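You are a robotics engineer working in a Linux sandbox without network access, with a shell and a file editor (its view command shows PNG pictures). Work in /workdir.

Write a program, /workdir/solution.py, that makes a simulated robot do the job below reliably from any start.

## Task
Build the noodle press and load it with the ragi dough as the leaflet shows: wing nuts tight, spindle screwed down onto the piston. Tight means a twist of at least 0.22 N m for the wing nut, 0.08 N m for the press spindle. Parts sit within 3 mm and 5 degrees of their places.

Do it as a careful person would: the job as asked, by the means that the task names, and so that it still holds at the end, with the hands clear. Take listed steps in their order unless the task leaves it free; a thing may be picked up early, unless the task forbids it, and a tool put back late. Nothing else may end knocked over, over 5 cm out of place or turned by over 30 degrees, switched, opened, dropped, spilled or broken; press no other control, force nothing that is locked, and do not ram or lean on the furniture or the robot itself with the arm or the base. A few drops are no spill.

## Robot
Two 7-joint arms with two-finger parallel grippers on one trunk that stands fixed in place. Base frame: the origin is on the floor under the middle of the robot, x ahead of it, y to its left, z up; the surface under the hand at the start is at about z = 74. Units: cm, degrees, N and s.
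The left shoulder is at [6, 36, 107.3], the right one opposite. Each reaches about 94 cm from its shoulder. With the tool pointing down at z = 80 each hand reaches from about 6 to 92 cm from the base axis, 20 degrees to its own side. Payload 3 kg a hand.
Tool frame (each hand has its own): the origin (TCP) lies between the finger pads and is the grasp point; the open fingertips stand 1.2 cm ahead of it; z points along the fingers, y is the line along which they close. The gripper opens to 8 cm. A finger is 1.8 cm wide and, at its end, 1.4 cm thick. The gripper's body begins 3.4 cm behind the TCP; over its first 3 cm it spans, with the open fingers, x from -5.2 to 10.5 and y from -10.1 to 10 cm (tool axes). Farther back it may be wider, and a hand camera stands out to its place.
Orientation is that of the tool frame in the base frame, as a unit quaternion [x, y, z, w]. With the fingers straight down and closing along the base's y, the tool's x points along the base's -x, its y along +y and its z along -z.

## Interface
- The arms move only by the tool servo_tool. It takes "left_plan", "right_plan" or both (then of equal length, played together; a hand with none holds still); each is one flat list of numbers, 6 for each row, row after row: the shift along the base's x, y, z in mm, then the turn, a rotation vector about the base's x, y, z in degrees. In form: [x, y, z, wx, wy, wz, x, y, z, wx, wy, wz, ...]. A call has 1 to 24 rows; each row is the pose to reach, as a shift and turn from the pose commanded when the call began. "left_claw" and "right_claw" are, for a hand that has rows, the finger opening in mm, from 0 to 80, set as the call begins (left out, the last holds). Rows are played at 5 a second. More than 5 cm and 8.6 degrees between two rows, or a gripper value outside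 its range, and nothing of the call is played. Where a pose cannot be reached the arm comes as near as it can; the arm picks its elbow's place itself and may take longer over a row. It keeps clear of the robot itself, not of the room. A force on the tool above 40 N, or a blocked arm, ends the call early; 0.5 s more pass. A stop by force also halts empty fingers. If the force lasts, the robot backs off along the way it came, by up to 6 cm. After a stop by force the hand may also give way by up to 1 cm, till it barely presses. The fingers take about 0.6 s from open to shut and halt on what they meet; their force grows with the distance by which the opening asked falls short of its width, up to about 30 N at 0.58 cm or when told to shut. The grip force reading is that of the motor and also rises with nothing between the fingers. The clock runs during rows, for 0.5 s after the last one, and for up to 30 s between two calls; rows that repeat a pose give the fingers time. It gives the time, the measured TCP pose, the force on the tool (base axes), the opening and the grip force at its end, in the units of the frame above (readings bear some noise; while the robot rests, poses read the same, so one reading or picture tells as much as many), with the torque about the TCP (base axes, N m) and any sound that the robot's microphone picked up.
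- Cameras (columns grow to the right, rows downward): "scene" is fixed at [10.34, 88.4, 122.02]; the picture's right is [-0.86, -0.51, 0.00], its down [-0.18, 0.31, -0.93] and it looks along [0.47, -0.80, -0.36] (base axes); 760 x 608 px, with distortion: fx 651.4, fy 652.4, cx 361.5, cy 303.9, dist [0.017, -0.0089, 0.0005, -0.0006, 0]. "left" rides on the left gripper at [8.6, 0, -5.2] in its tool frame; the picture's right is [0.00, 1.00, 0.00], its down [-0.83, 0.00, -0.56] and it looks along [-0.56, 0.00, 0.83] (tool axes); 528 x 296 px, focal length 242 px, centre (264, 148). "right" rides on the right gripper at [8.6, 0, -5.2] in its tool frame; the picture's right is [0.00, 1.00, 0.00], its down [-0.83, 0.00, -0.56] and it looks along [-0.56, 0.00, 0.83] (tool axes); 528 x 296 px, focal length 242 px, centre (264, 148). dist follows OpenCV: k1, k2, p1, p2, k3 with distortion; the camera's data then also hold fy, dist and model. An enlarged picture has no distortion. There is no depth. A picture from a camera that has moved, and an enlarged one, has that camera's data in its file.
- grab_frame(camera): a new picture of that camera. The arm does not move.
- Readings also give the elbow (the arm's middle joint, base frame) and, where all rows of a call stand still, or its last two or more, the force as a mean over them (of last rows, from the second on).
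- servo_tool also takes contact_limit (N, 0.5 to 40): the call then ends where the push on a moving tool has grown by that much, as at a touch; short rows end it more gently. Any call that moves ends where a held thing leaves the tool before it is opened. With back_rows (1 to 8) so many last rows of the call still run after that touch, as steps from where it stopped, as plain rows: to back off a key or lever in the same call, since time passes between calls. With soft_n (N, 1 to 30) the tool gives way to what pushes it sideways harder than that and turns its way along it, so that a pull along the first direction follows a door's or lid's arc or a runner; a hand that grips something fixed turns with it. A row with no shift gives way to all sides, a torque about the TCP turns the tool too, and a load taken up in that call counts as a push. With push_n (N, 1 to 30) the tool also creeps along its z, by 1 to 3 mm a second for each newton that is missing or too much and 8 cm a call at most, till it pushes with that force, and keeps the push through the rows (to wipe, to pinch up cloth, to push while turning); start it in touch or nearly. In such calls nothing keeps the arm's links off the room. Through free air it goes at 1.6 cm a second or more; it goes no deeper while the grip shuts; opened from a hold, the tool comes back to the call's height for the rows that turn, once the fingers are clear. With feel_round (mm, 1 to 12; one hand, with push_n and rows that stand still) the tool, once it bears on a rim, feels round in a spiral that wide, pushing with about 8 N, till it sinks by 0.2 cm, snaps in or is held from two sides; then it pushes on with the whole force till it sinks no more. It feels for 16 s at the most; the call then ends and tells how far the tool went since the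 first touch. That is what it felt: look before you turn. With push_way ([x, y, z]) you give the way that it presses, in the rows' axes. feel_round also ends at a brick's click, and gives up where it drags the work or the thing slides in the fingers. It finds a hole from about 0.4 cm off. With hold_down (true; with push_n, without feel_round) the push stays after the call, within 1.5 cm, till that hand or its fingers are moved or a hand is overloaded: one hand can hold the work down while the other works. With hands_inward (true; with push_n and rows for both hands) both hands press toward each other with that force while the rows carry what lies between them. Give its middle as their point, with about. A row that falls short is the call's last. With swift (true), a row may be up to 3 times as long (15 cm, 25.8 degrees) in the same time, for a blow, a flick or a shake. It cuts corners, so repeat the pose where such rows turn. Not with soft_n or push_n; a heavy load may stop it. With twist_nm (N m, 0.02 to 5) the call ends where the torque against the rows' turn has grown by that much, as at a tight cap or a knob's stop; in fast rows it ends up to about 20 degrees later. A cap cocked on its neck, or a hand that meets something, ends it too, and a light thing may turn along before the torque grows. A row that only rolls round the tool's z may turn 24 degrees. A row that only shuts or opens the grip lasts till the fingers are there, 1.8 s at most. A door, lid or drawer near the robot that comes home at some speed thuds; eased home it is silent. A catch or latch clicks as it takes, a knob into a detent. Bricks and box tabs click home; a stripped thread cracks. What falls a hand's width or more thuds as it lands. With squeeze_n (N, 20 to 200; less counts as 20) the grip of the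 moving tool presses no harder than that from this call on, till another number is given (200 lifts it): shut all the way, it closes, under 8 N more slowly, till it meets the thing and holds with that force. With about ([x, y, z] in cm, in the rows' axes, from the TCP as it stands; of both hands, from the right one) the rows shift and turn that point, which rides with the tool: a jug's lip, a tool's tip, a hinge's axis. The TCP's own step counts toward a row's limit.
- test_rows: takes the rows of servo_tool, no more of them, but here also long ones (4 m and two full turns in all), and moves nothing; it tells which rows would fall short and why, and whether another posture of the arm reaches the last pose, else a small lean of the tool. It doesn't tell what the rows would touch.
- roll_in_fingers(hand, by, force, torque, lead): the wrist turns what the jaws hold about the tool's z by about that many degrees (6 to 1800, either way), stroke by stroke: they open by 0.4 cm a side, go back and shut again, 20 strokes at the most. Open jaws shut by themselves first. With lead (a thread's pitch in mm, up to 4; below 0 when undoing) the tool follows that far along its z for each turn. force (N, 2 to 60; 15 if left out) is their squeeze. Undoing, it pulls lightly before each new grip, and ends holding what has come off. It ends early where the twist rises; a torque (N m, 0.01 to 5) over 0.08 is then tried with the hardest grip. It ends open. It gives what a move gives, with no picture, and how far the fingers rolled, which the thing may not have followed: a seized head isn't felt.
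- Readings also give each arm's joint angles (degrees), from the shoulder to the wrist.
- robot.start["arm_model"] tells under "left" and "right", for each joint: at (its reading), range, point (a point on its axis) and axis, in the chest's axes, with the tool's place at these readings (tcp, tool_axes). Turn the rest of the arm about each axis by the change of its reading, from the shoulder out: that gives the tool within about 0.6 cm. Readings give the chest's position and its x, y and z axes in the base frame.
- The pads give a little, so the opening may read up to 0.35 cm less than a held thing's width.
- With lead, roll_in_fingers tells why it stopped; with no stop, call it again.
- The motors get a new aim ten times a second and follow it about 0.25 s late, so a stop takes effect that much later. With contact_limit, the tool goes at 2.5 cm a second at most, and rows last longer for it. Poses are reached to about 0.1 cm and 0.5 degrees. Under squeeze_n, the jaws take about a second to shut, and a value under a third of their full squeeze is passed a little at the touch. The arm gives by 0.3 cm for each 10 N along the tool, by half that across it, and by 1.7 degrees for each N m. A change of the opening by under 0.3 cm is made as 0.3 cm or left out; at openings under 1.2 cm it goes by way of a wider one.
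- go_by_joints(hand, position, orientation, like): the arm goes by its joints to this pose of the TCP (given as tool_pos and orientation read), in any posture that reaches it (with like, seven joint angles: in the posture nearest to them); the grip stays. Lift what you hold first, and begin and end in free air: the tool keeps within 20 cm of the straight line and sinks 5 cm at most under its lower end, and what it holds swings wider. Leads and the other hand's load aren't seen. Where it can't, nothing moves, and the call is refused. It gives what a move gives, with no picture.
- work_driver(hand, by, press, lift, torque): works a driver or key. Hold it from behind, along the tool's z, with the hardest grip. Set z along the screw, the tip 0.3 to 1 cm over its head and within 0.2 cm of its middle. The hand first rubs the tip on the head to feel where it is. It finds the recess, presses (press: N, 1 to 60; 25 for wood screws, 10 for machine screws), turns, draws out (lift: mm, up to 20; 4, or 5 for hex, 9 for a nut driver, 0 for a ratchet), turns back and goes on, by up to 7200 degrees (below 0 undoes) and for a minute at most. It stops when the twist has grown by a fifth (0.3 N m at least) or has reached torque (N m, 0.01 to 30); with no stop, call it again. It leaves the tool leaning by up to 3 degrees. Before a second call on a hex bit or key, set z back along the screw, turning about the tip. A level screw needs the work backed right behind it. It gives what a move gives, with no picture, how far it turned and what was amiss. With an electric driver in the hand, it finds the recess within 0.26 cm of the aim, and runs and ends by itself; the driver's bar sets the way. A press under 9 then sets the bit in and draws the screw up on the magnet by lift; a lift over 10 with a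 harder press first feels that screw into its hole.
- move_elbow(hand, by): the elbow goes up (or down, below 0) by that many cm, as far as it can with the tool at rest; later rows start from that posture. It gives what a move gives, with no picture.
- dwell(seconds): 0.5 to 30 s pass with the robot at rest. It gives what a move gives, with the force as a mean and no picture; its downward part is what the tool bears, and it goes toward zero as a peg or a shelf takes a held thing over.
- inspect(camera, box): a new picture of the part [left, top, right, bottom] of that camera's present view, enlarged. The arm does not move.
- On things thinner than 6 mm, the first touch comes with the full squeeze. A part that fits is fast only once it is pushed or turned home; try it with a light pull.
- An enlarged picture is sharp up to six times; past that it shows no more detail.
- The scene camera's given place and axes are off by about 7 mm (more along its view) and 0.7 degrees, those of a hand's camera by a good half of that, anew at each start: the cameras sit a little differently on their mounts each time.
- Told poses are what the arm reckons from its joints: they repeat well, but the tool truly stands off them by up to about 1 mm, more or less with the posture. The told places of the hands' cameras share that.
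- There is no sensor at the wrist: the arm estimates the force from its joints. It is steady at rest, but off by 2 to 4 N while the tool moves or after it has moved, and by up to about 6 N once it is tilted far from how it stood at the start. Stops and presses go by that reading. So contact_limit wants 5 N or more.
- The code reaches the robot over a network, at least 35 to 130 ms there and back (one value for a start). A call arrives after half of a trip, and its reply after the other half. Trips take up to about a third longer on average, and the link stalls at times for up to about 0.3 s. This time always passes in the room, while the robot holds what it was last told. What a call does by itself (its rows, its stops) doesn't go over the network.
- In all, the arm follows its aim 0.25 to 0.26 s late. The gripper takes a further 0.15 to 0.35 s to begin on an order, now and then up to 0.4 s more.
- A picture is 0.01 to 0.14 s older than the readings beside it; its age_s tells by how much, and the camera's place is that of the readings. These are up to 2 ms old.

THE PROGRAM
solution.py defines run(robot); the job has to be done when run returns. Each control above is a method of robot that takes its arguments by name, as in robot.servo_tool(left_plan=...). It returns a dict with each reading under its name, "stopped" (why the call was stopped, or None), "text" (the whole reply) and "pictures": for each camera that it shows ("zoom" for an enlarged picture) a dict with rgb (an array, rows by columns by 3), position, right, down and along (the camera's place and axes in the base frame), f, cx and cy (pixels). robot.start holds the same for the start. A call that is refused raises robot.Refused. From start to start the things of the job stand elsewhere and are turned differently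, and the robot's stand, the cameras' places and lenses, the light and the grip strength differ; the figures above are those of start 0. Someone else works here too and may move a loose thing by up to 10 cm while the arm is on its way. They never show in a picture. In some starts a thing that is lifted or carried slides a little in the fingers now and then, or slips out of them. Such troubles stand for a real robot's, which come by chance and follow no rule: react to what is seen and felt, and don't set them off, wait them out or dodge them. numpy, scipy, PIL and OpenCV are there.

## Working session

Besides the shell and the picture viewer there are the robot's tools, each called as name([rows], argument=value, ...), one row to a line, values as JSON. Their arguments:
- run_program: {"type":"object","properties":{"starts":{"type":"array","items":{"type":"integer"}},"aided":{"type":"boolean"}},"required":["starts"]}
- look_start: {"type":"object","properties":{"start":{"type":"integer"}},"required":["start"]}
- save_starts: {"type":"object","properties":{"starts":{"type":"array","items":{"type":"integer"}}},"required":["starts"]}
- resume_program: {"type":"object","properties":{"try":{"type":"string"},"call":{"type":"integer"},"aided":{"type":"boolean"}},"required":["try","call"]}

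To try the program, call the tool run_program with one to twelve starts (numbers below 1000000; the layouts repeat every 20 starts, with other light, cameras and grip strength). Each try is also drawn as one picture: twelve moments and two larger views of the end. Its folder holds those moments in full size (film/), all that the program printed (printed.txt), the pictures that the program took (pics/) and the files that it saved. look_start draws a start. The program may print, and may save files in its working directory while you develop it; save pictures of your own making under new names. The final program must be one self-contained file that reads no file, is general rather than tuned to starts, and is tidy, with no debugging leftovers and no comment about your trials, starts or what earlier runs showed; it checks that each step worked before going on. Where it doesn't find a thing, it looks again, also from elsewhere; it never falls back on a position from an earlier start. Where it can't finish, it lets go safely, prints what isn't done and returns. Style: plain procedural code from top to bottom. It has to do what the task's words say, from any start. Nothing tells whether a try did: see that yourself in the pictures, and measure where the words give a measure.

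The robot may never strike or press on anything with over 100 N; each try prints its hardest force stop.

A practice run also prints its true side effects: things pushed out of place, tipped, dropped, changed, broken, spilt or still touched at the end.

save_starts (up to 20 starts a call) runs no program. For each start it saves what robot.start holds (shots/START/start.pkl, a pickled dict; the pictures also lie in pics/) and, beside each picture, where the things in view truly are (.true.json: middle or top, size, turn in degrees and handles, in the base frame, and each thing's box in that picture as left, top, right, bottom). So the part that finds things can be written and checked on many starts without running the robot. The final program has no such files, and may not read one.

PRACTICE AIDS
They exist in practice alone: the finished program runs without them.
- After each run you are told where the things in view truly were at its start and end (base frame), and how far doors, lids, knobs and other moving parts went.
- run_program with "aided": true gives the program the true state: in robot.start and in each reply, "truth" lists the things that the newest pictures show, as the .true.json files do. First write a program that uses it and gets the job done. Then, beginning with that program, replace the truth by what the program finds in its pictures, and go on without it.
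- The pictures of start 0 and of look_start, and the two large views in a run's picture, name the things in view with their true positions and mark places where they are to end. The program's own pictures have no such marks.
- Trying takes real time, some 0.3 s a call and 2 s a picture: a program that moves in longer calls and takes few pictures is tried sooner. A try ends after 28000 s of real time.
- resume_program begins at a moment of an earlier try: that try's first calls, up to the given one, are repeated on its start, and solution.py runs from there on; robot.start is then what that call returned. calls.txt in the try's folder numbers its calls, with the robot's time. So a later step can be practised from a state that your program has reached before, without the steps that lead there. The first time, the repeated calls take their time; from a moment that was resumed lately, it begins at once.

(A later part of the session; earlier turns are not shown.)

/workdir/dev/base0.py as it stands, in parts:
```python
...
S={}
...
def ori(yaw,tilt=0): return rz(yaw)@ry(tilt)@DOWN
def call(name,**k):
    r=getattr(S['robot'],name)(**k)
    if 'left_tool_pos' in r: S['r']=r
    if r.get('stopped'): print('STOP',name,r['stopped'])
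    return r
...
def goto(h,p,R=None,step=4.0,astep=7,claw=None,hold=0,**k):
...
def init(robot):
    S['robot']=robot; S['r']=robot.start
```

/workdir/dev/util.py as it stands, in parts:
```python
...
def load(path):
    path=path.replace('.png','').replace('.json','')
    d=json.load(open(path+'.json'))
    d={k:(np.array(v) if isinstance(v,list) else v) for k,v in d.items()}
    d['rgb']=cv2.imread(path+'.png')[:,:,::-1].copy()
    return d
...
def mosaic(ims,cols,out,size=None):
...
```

View /workdir/start0/pics/000_scene.png

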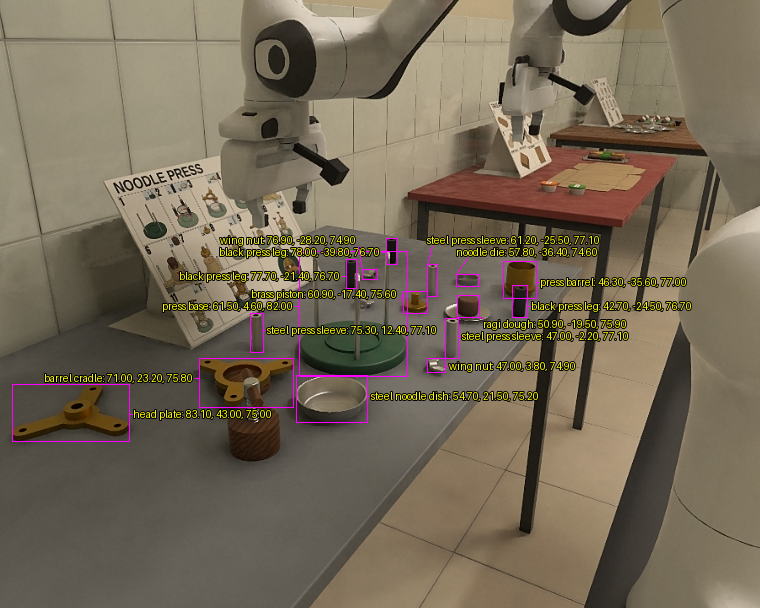

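```bash
cd /workdir; cat lay.py; cat truth.py; ls pics; ls shots/0 shots/0/pics; cat shots/0/pics/000_scene.true.json | head -c 2500; ls runs/006_start7 runs/006_start7/pics | head -80
```

```text
import json,pickle,numpy as np,cv2
tiles=[]
for s in range(20):
    d=json.load(open(f'shots/{s}/pics/000_scene.true.json'))['things']
    st=pickle.load(open(f'shots/{s}/start.pkl','rb'))
    im=np.full((330,450,3),255,np.uint8)
    P=lambda x,y:(int(225-(y-10)*3),int(330-x*3))
    for t in d:
        c=t['centre'];r=max(t['size'][:2])/2
        col={'press base':(0,150,0),'steel noodle dish':(150,150,150),'barrel cradle':(0,160,220),'head plate':(0,100,220),'press barrel':(0,200,250),'noodle die':(200,100,100),'ragi dough':(40,40,140),'brass piston':(0,200,200),'black press leg':(0,0,0),'steel press sleeve':(255,0,0),'wing nut':(255,0,255)}[t['name']]
        cv2.circle(im,P(*c[:2]),int(r*3),col,1 if r>4 else -1)
    for h in('left','right'):
        cv2.drawMarker(im,P(*st[h+'_tool_pos'][:2]),(0,0,255),cv2.MARKER_CROSS,8)
    cv2.circle(im,P(6,36),8,(0,0,0),1);cv2.circle(im,P(6,-36),8,(0,0,0),1)
    cv2.putText(im,str(s),(5,20),0,0.7,(0,0,0))
    cv2.rectangle(im,(0,0),(449,329),(0,0,0))
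    tiles.append(im)
    b=d[0]
    print(s,b['centre'],b['yaw'],b['size'],b['foot_top_z'],'cr',d[2]['centre'],d[2]['yaw'],'hp',d[3]['centre'],d[3]['yaw'],[ (t['tilt'],t['foot_top_z']) for t in d if t['name']=='wing nut' or t['tilt']!=0],st['left_tool_pos'],st['right_tool_pos'],st['chest position'],round(st['pictures']['left']['f']),round(st['pictures']['right']['f']),round(st['pictures']['scene']['f']),np.round(st['pictures']['scene']['position']))
cv2.imwrite('/tmp/lay.png',np.vstack([np.hstack(tiles[i*4:i*4+4]) for i in range(5)]))
import json,sys,glob
for s in map(int,sys.argv[1:]):
    print('== start',s)
    seen=set()
    for cam in ('scene','left','right'):
        d=json.load(open(f'shots/{s}/pics/000_{cam}.true.json'))
        for t in d['things']:
            k=(t['name'],tuple(t['centre']))
            if k in seen: continue
            seen.add(k)
            print({k:v for k,v in t.items() if k!='box'})
shots/0:
pics
start.pkl

shots/0/pics:
000_left.json
000_left.png
000_left.true.json
000_right.json
000_right.png
000_right.true.json
000_scene.json
000_scene.png
000_scene.true.json
{"time_s": 0.0, "things": [{"name": "press base", "centre": [61.5, 4.6, 82.0], "size": [17.6, 17.6, 15.9], "yaw": -84.0, "tilt": 0, "foot_top_z": [74.0, 89.9], "box": [299, 251, 407, 376]}, {"name": "steel noodle dish", "centre": [54.7, 21.5, 75.2], "size": [10.0, 9.8, 2.4], "yaw": -91.0, "tilt": 0, "foot_top_z": [74.0, 76.4], "box": [296, 375, 367, 422]}, {"name": "barrel cradle", "centre": [71.0, 23.2, 75.8], "size": [14.4, 12.8, 0.8], "yaw": -90.0, "tilt": 0, "foot_top_z": [75.4, 76.2], "box": [199, 358, 293, 407]}, {"name": "head plate", "centre": [83.1, 43.0, 75.0], "size": [14.4, 12.8, 2.0], "yaw": -24.0, "tilt": 0, "foot_top_z": [74.0, 76.0], "box": [12, 384, 129, 441]},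 {"name": "press barrel", "centre": [46.3, -35.6, 77.0], "size": [6.5, 6.2, 6.0], "yaw": 74.0, "tilt": 0, "foot_top_z": [74.0, 80.0], "box": [503, 261, 536, 298]}, {"name": "noodle die", "centre": [57.8, -36.4, 74.6], "size": [4.7, 4.6, 1.2], "yaw": 49.0, "tilt": 0, "foot_top_z": [74.0, 75.2], "box": [456, 274, 478, 286]}, {"name": "ragi dough", "centre": [50.9, -19.5, 75.9], "size": [3.9, 3.9, 3.1], "yaw": -99.0, "tilt": 0, "foot_top_z": [74.4, 77.5], "box": [457, 295, 479, 317]}, {"name": "brass piston", "centre": [60.9, -17.4, 75.6], "size": [4.7, 4.7, 3.2], "yaw": -152.0, "tilt": 0, "foot_top_z": [74.0, 77.2], "box": [403, 291, 427, 313]}, {"name": "black press leg", "centre": [77.7, -21.4, 76.7], "size": [2.3, 2.2, 5.5], "yaw": 113.0, "tilt": 0, "foot_top_z": [74.0, 79.5], "box": [346, 259, 356, 288]}, {"name": "steel press sleeve", "centre": [75.3, 12.4, 77.1], "size": [1.8, 1.7, 6.2], "yaw": 64.0, "tilt": 0, "foot_top_z": [74.0, 80.2], "box": [250, 313, 263, 352]}, {"name": "black press leg", "centre": [42.7, -24.5, 76.7], "size": [2.3, 2.2, 5.5], "yaw": 101.0, "tilt": 0, "foot_top_z": [74.0, 79.5], "box": [512, 285, 527, 317]}, {"name": "steel press sleeve", "centre": [47.0, -2.2, 77.1], "size": [1.8, 1.7, 6.2], "yaw": 84.0, "tilt": 0, "foot_top_z": [74.0, 80.2], "box": [445, 318, 458, 358]}, {"name": "black press leg", "centre": [78.0, -39.8, 76.7], "size": [2.3, 2.2, 5.5], "yaw": 31.0, "tilt": 0, "foot_top_z": [74.0, 79.5], "box": [386, 238, 397, 264]}, {"name": "steel press sleeve", "centre": [61.2, -25.5, 77.1], "size": [1.8, 1.7, 6.2], "yaw": 66.0, "tilt": 0, "foot_top_z": [74.0, 80.2], "box": [427, 264, 437, 296]}, {"name": "wing nut", "centre": [76.9, -28.2, 74.9], "size": [4.1, 1.7, 2.1], "yaw": 93.0, "tilt": 90, "foot_top_z": [74.0, 75.7], "box": [362, 269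, 377, 279]runs/006_start7:
D.pkl
calls.txt
film
film.png
pics
printed.txt
solution.py

runs/006_start7/pics:
000_left.json
000_left.png
000_right.json
000_right.png
000_scene.json
000_scene.png
003_zoom.json
003_zoom.png
006_zoom.json
006_zoom.png
008_zoom.json
008_zoom.png
011_zoom.json
011_zoom.png
013_zoom.json
013_zoom.png
016_zoom.json
016_zoom.png
018_zoom.json
018_zoom.png
021_zoom.json
021_zoom.png
023_zoom.json
023_zoom.png
026_zoom.json
026_zoom.png
028_zoom.json
028_zoom.png
031_zoom.json
031_zoom.png
033_zoom.json
033_zoom.png
036_zoom.json
036_zoom.png
038_zoom.json
038_zoom.png
041_zoom.json
041_zoom.png
043_zoom.json
043_zoom.png
046_zoom.json
046_zoom.png
048_zoom.json
048_zoom.png
051_zoom.json
051_zoom.png
053_zoom.json
053_zoom.png
056_zoom.json
056_zoom.png
058_zoom.json
058_zoom.png
061_zoom.json
061_zoom.png
063_zoom.json
063_zoom.png
067_zoom.json
067_zoom.png
069_zoom.json
069_zoom.png
072_zoom.json
072_zoom.png
074_zoom.json
074_zoom.png
076_zoom.json
076_zoom.png
079_zoom.json
079_zoom.png
081_zoom.json
081_zoom.png
```

```bash
cd /workdir; python -c "
import pickle
D=pickle.load(open('runs/006_start7/D.pkl','rb'))
for i,d in enumerate(D): print(i,d[0],d[1],[round(float(x),1) for x in d[2]],round(d[3]['f']))
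"; cat dev/e2.py | head -60
```

```text
0 press barrel right [72.1, -12.6, 77.0] 760
1 press barrel right [72.1, -12.6, 77.0] 852
2 press barrel right [72.1, -12.6, 77.0] 743
3 noodle die right [52.1, -22.8, 74.6] 1404
4 noodle die right [52.1, -22.8, 74.6] 1452
5 noodle die right [52.1, -22.8, 74.6] 1351
6 ragi dough right [49.8, -2.7, 75.9] 723
7 ragi dough right [49.8, -2.7, 75.9] 819
8 ragi dough right [49.8, -2.7, 75.9] 702
9 brass piston right [69.8, -0.5, 75.6] 1155
10 brass piston right [69.8, -0.5, 75.6] 1302
11 brass piston right [69.8, -0.5, 75.6] 1119
12 black press leg right [61.8, -24.6, 76.7] 968
13 black press leg right [61.8, -24.6, 76.7] 1069
14 black press leg right [61.8, -24.6, 76.7] 930
15 steel press sleeve right [78.9, -21.9, 77.1] 942
16 steel press sleeve right [78.9, -21.9, 77.1] 1053
17 steel press sleeve right [78.9, -21.9, 77.1] 918
18 wing nut right [58.8, -10.2, 74.9] 1432
19 wing nut right [58.8, -10.2, 74.9] 1452
20 wing nut right [58.8, -10.2, 74.9] 1452
21 base right [65.6, 15.7, 82.0] 341
22 base right [65.6, 15.7, 82.0] 342
23 base right [65.6, 15.7, 82.0] 341
24 base right [65.6, 15.7, 82.0] 341
25 steel noodle dish left [47.3, 29.6, 75.2] 682
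26 steel noodle dish left [47.3, 29.6, 75.2] 778
27 steel noodle dish left [47.3, 29.6, 75.2] 662
28 barrel cradle left [72.5, 33.6, 75.8] 501
29 barrel cradle left [72.5, 33.6, 75.8] 564
30 barrel cradle left [72.5, 33.6, 75.8] 486
31 head plate left [80.0, 53.3, 75.0] 521
32 head plate left [80.0, 53.3, 75.0] 587
33 head plate left [80.0, 53.3, 75.0] 494
34 spindle left [54.0, 49.0, 80.0] 369
35 spindle left [54.0, 49.0, 80.0] 371
36 spindle left [54.0, 49.0, 80.0] 369
37 spindle left [54.0, 49.0, 80.0] 369
def look(h,P,yaw,dist,size,tilt=0,name=''):
    R=ori(yaw,tilt); P=np.array(P,float)
    al=R@[-.5629,0,.8265]
    p=P-al*dist-R@[8.6,0,-5.2]
    if p[2]<93:
        dist+=(93-p[2])/-al[2]; p=P-al*dist-R@[8.6,0,-5.2]
    goto(h,p,R,hold=1,claw=80)
    pic=zoom(h,P,size)
    S['D'].append((name,h,P,pic,dict((k,v) for k,v in S['r'].items() if k.startswith(h))))
def run(robot):
    init(robot); S['D']=[]
    T=robot.start['truth']
    g=lambda n,i=0:np.array([t for t in T if t['name']==n][i]['centre'])
    goto('left',[45,45,105],ori(0))
    for n,i,sz in (('press barrel',0,10),('noodle die',0,6),('ragi dough',0,11),('brass piston',0,7),('black press leg',1,8),('steel press sleeve',1,8),('wing nut',1,5)):
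        for yaw,tilt in ((0,0),(70,-15),(-60,33)):
            look('right',g(n,i),yaw,20,sz,tilt,n)
    for yaw,tilt in ((0,0),(70,-15),(-50,15),(40,33)):
        look('right',g('press base'),yaw,30,26,tilt,'base')
        b=g('press base')
    goto('right',[45,-35,105],ori(0))
    for n,i,sz in (('steel noodle dish',0,12),('barrel cradle',0,16),('head plate',0,16)):
        for yaw,tilt in ((0,0),(50,-15),(-60,33)):
            look('left',g(n,i),yaw,20,sz,tilt,n)
    for yaw,tilt in ((0,0),(50,-15),(-60,33),(-90,0)):
        look('left',[54,49,80],yaw,25,20,tilt,'spindle')
    pickle.dump(S['D'],open('D.pkl','wb'))
```

```bash
cd /workdir; python -c "
import pickle,sys
sys.path.insert(0,'dev')
from util import *
D=pickle.load(open('runs/006_start7/D.pkl','rb'))
ims=[d[3]['rgb'][:,:,::-1] for d in D]
mosaic(ims[:21],3,'/tmp/m1.png')
mosaic(ims[21:],3,'/tmp/m2.png')
"; python lay.py | cut -c1-60 | head -3
```

```text
0 [61.5, 4.6, 82.0] -84.0 [17.6, 17.6, 15.9] [74.0, 89.9] cr
1 [58.3, 9.6, 82.0] -90.0 [17.6, 17.6, 15.9] [74.0, 89.9] cr
2 [52.3, 19.8, 82.0] -90.0 [17.6, 17.6, 15.9] [74.0, 89.9] c
```

View /tmp/m1.png

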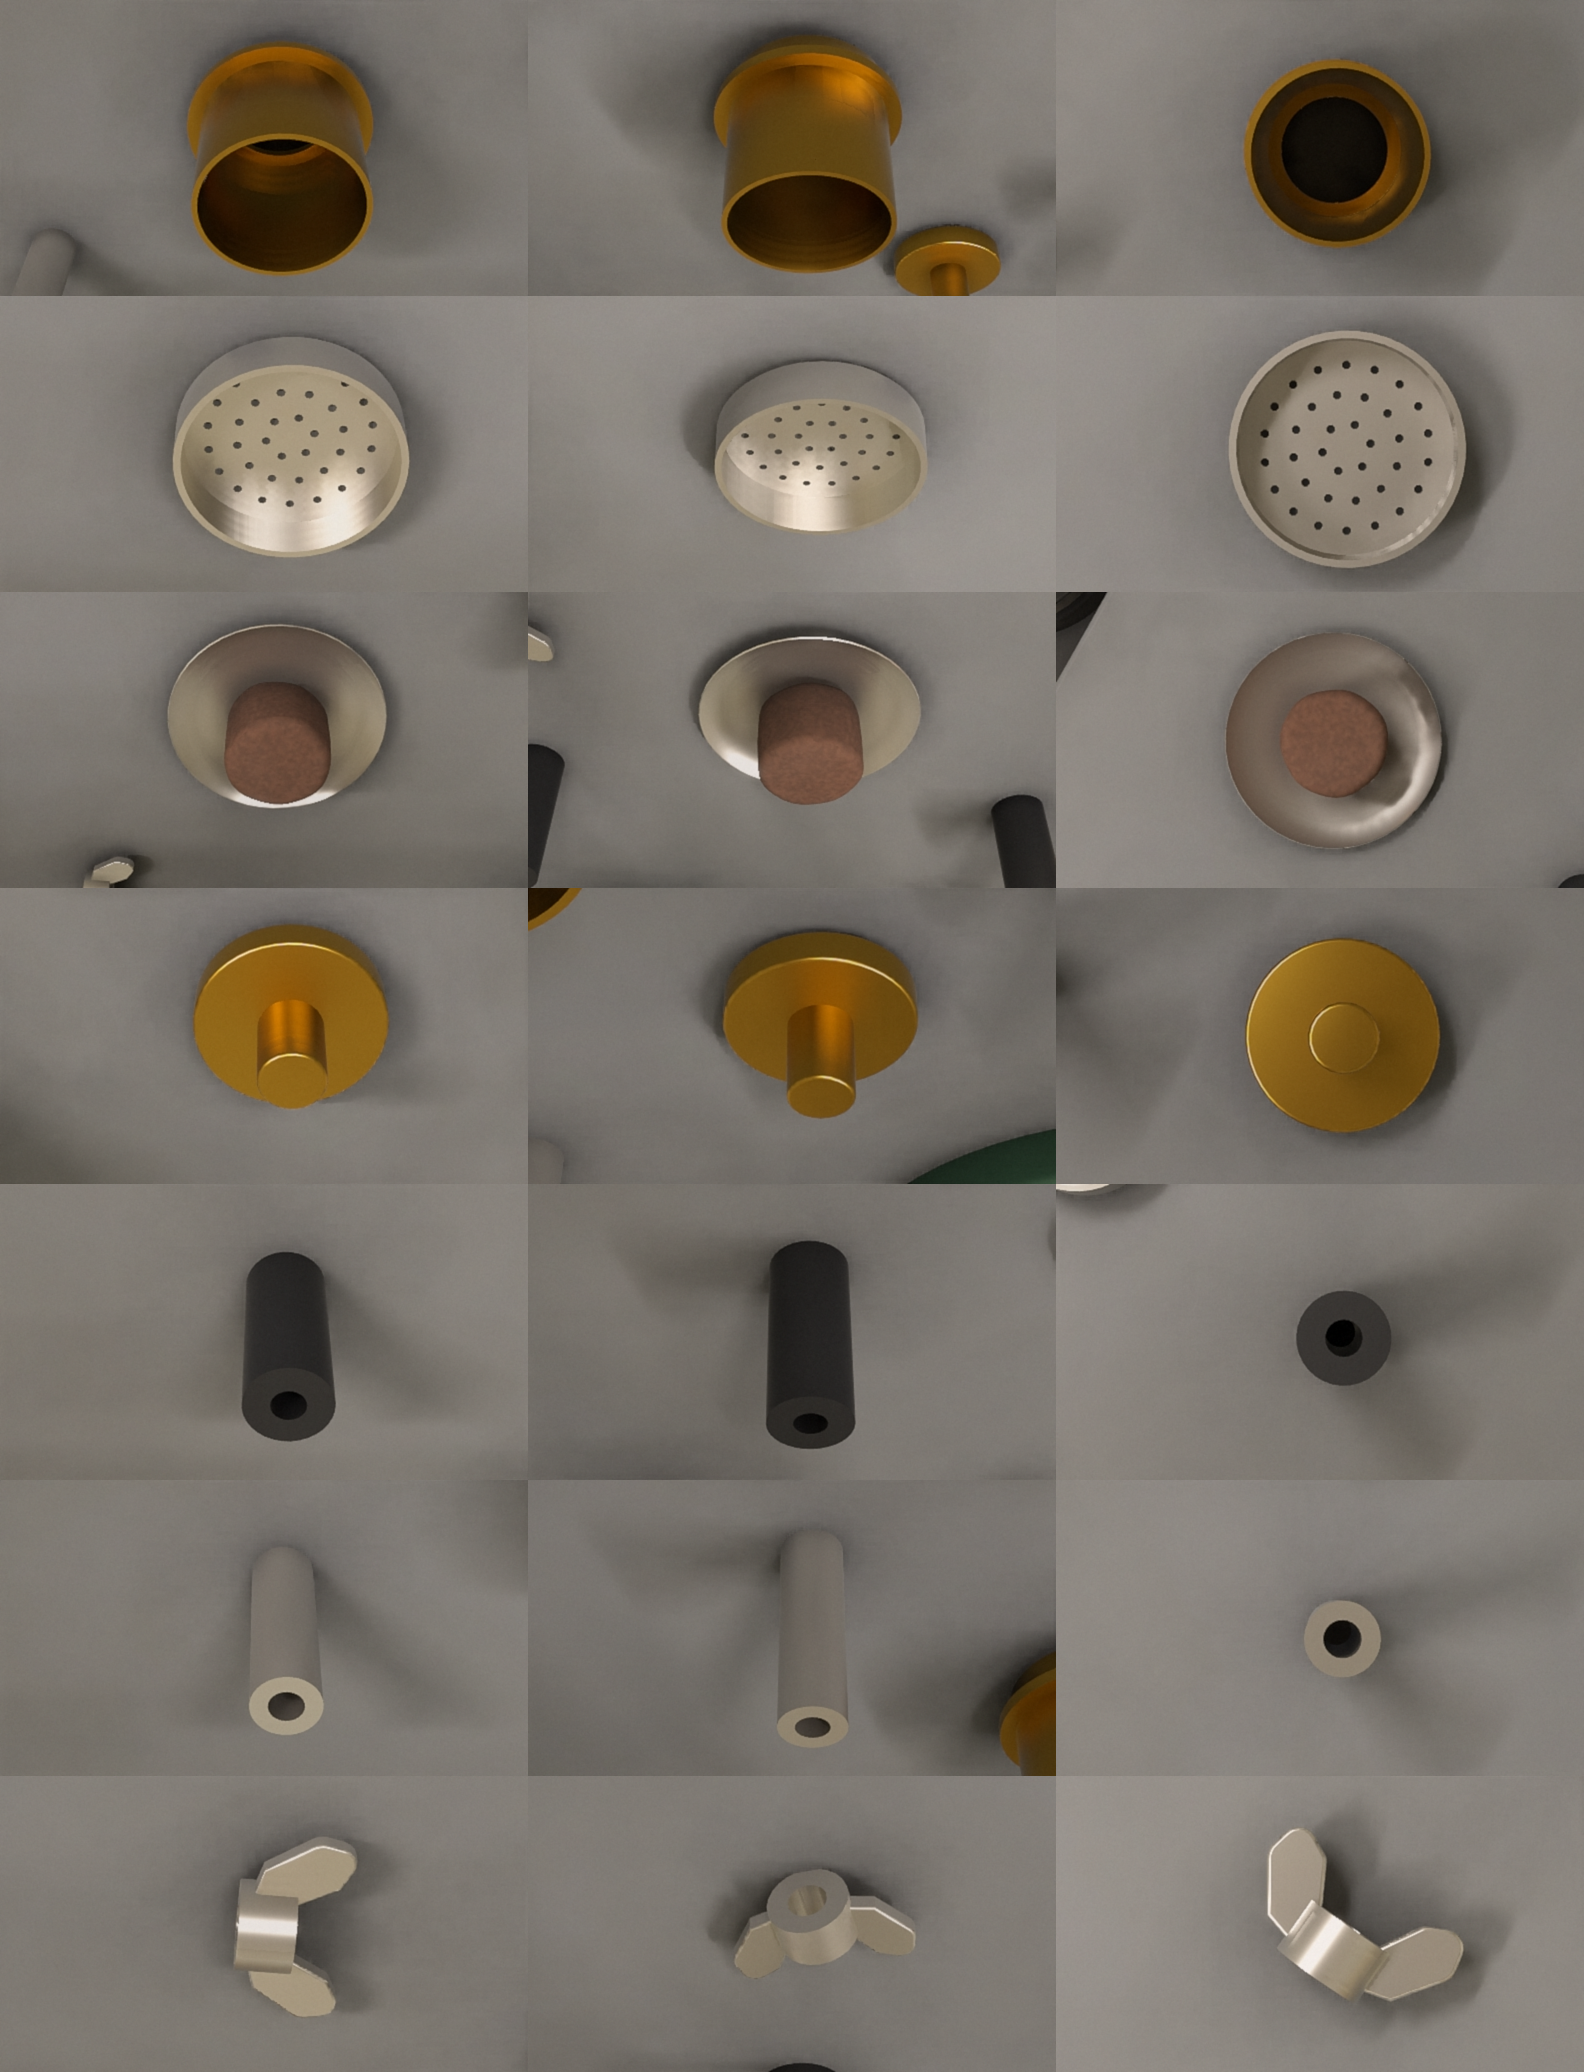

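View /tmp/m2.png

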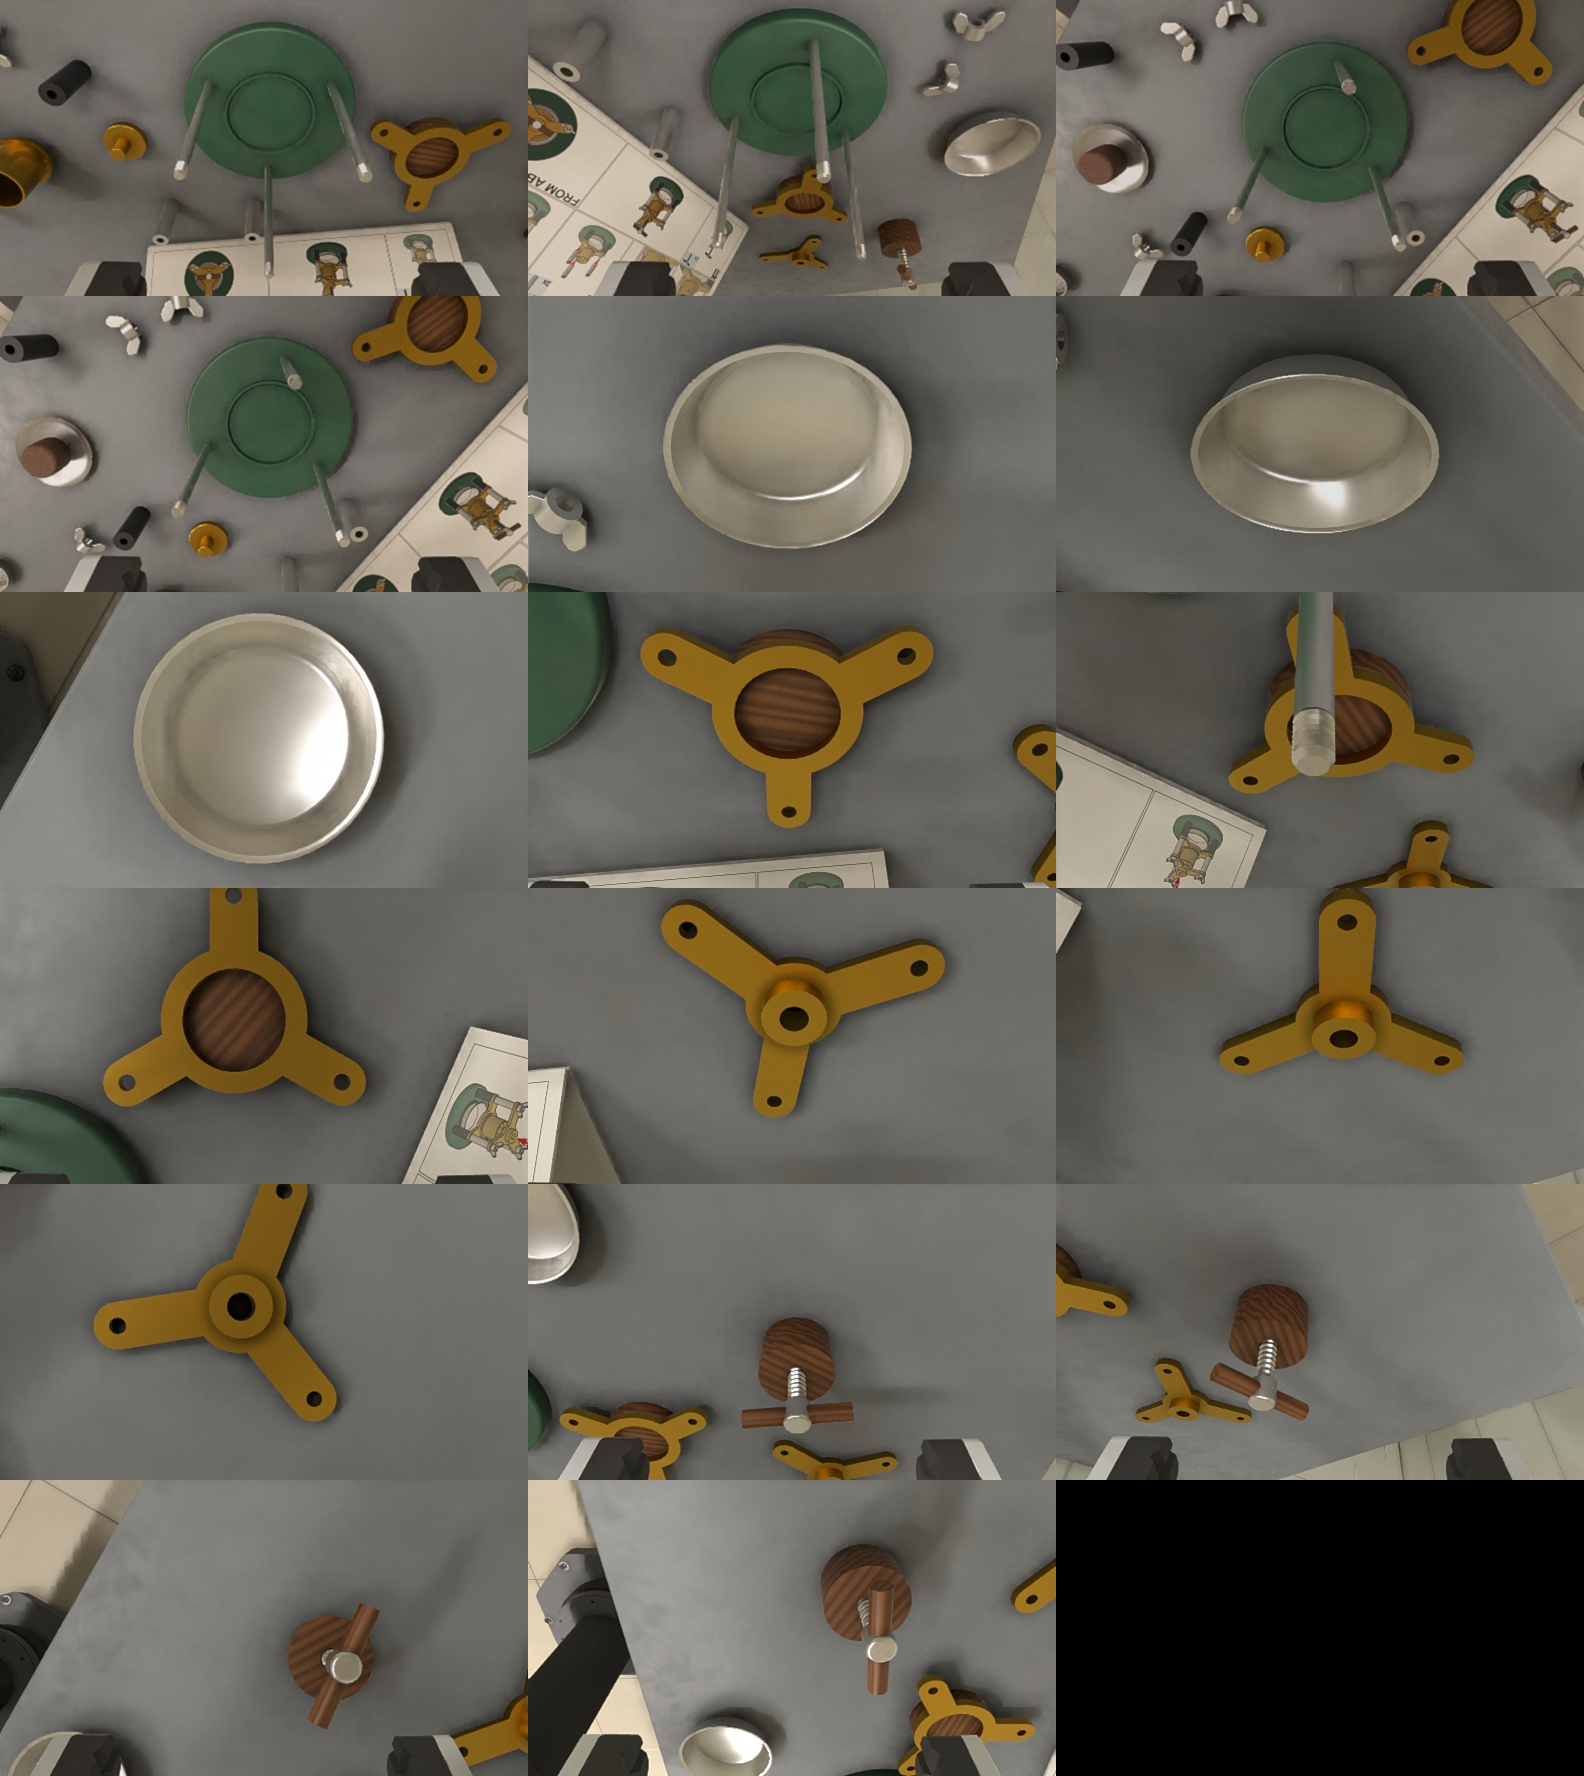

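View /tmp/lay.png

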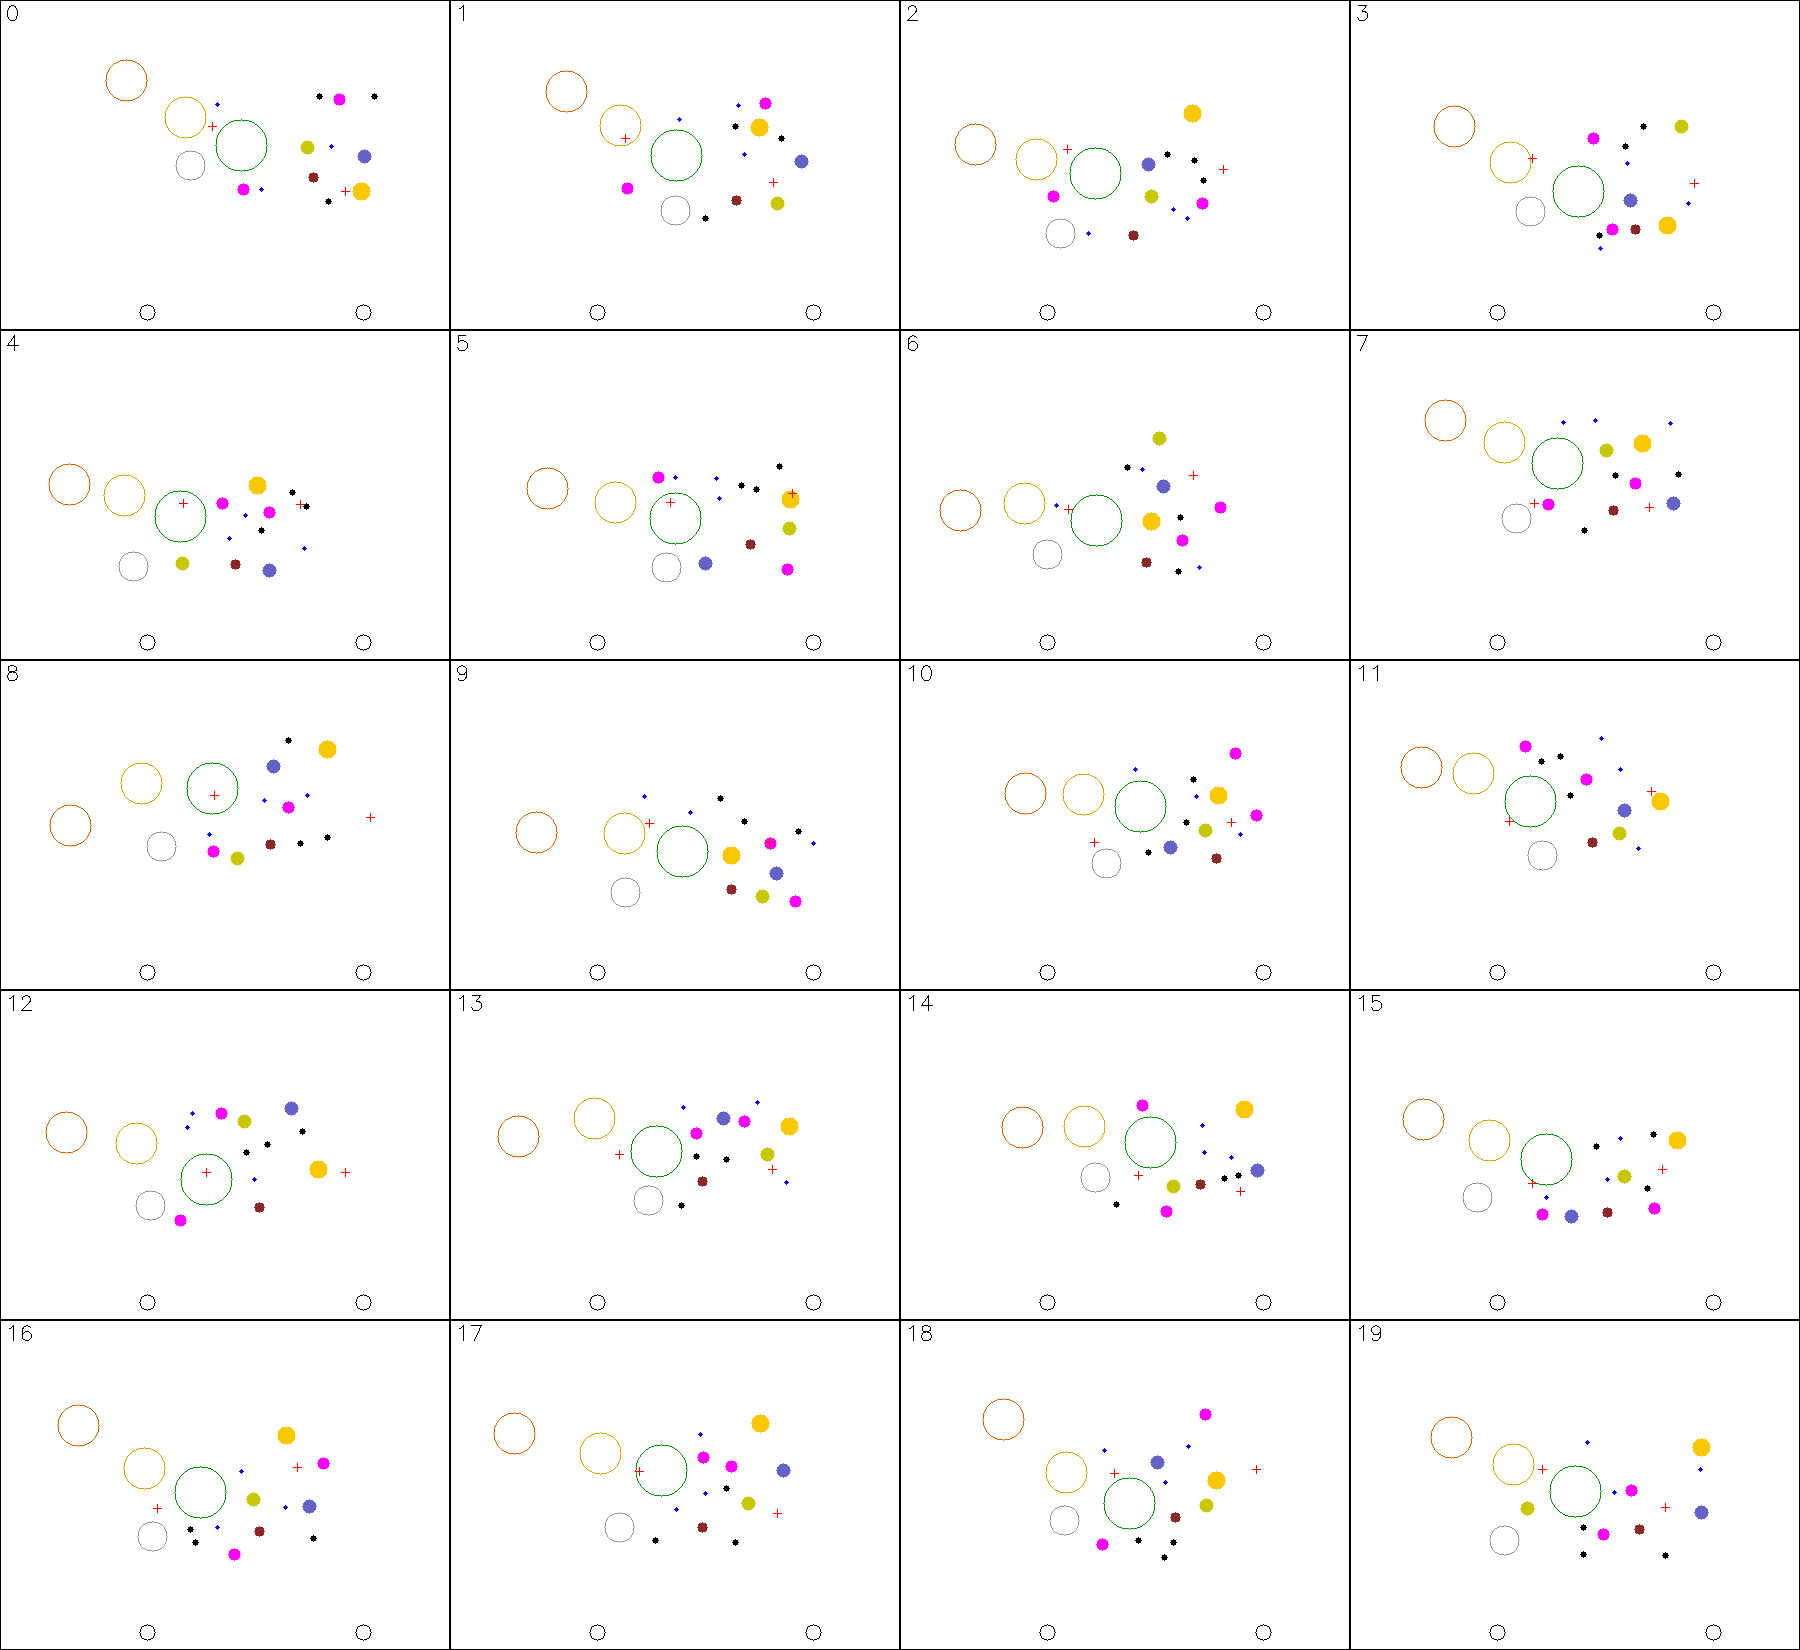

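```bash
mkdir -p /workdir/src && cd /workdir && cat > src/a_head.py <<'EOF'
"""Builds the noodle press and loads it with the dough, in the order of the leaflet.

Lengths are in cm and angles in degrees. A pose is a 4 x 4 matrix in the robot's base frame.
Parts are found by fitting the edges of their known shapes to the hand cameras' pictures.
"""
import cv2
import numpy as np
from scipy.spatial.transform import Rotation

HANDS = ("left", "right")
state = {}


# ---------------------------------------------------------------- poses

def shift(x=0.0, y=0.0, z=0.0):
    pose = np.eye(4)
    pose[:3, 3] = x, y, z
    return pose


def turn(x=0.0, y=0.0, z=0.0):
    pose = np.eye(4)
    pose[:3, :3] = cv2.Rodrigues(np.radians([x, y, z]).astype(float))[0]
    return pose


def inverse(pose):
    return np.linalg.inv(pose)


def apply(pose, points):
    return np.asarray(points, float) @ pose[:3, :3].T + pose[:3, 3]


def rotation_vector(pose):
    return Rotation.from_matrix(pose[:3, :3]).as_rotvec(degrees=True)


def unit(vectors):
    return vectors / (np.linalg.norm(vectors, axis=-1, keepdims=True) + 1e-12)


def heading(vector):
    return float(np.degrees(np.arctan2(vector[1], vector[0])))


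def wrap(angle, period=360.0):
    return (angle + period / 2) % period - period / 2


def distance(a, b):
    """The level distance between the origins of two poses."""
    return float(np.linalg.norm(a[:2, 3] - b[:2, 3]))


def lean(pose):
    """The angle between a pose's z axis and the vertical."""
    return float(np.degrees(np.arccos(np.clip(abs(pose[2, 2]), 0, 1))))


def pointing_down(place, yaw, tilt=0.0):
    """A tool pose. The camera looks along the yaw; a positive tilt raises it."""
    return shift(*place) @ turn(z=yaw) @ turn(y=tilt) @ np.diag([-1.0, 1, -1, 1])


EOF
cat > dev/s1.py <<'EOF'
def look(h,c,ang,yaw=0):
    R=ori(yaw,34.3-ang)
    p=np.array(c,float)-R@[8.6,0,-5.2]
    goto(h,p,R,hold=1,claw=80)
    pic=call('inspect',camera=h,box=[132,74,396,222])['pictures']['zoom']
    e=np.linalg.norm(pose(h)[0]-p)
    if e>.3: print('short',h,c,e)
    S['D'].append((h,pic,dict((k,v) for k,v in S['r'].items() if k.startswith(h))))
def run(robot):
    init(robot); S['D']=[]
    for h in('left','right'):
        p,_=pose(h); goto(h,[p[0],p[1],max(p[2],110)])
    goto('left',[38,50,114],ori(0))
    rows=[(32,5),(40,20),(42,36)]
    for y in (0,-28):
        for x,a in rows: look('right',[x,y,121],a)
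        rows=rows[::-1]
    goto('right',[38,-45,114],ori(0))
    for y in (56,28):
        for x,a in rows: look('left',[x,y,121],a)
        rows=rows[::-1]
    pickle.dump(S['D'],open('D.pkl','wb'))
EOF
cat dev/base0.py dev/s1.py > solution.py
```

```text
(no output)
```

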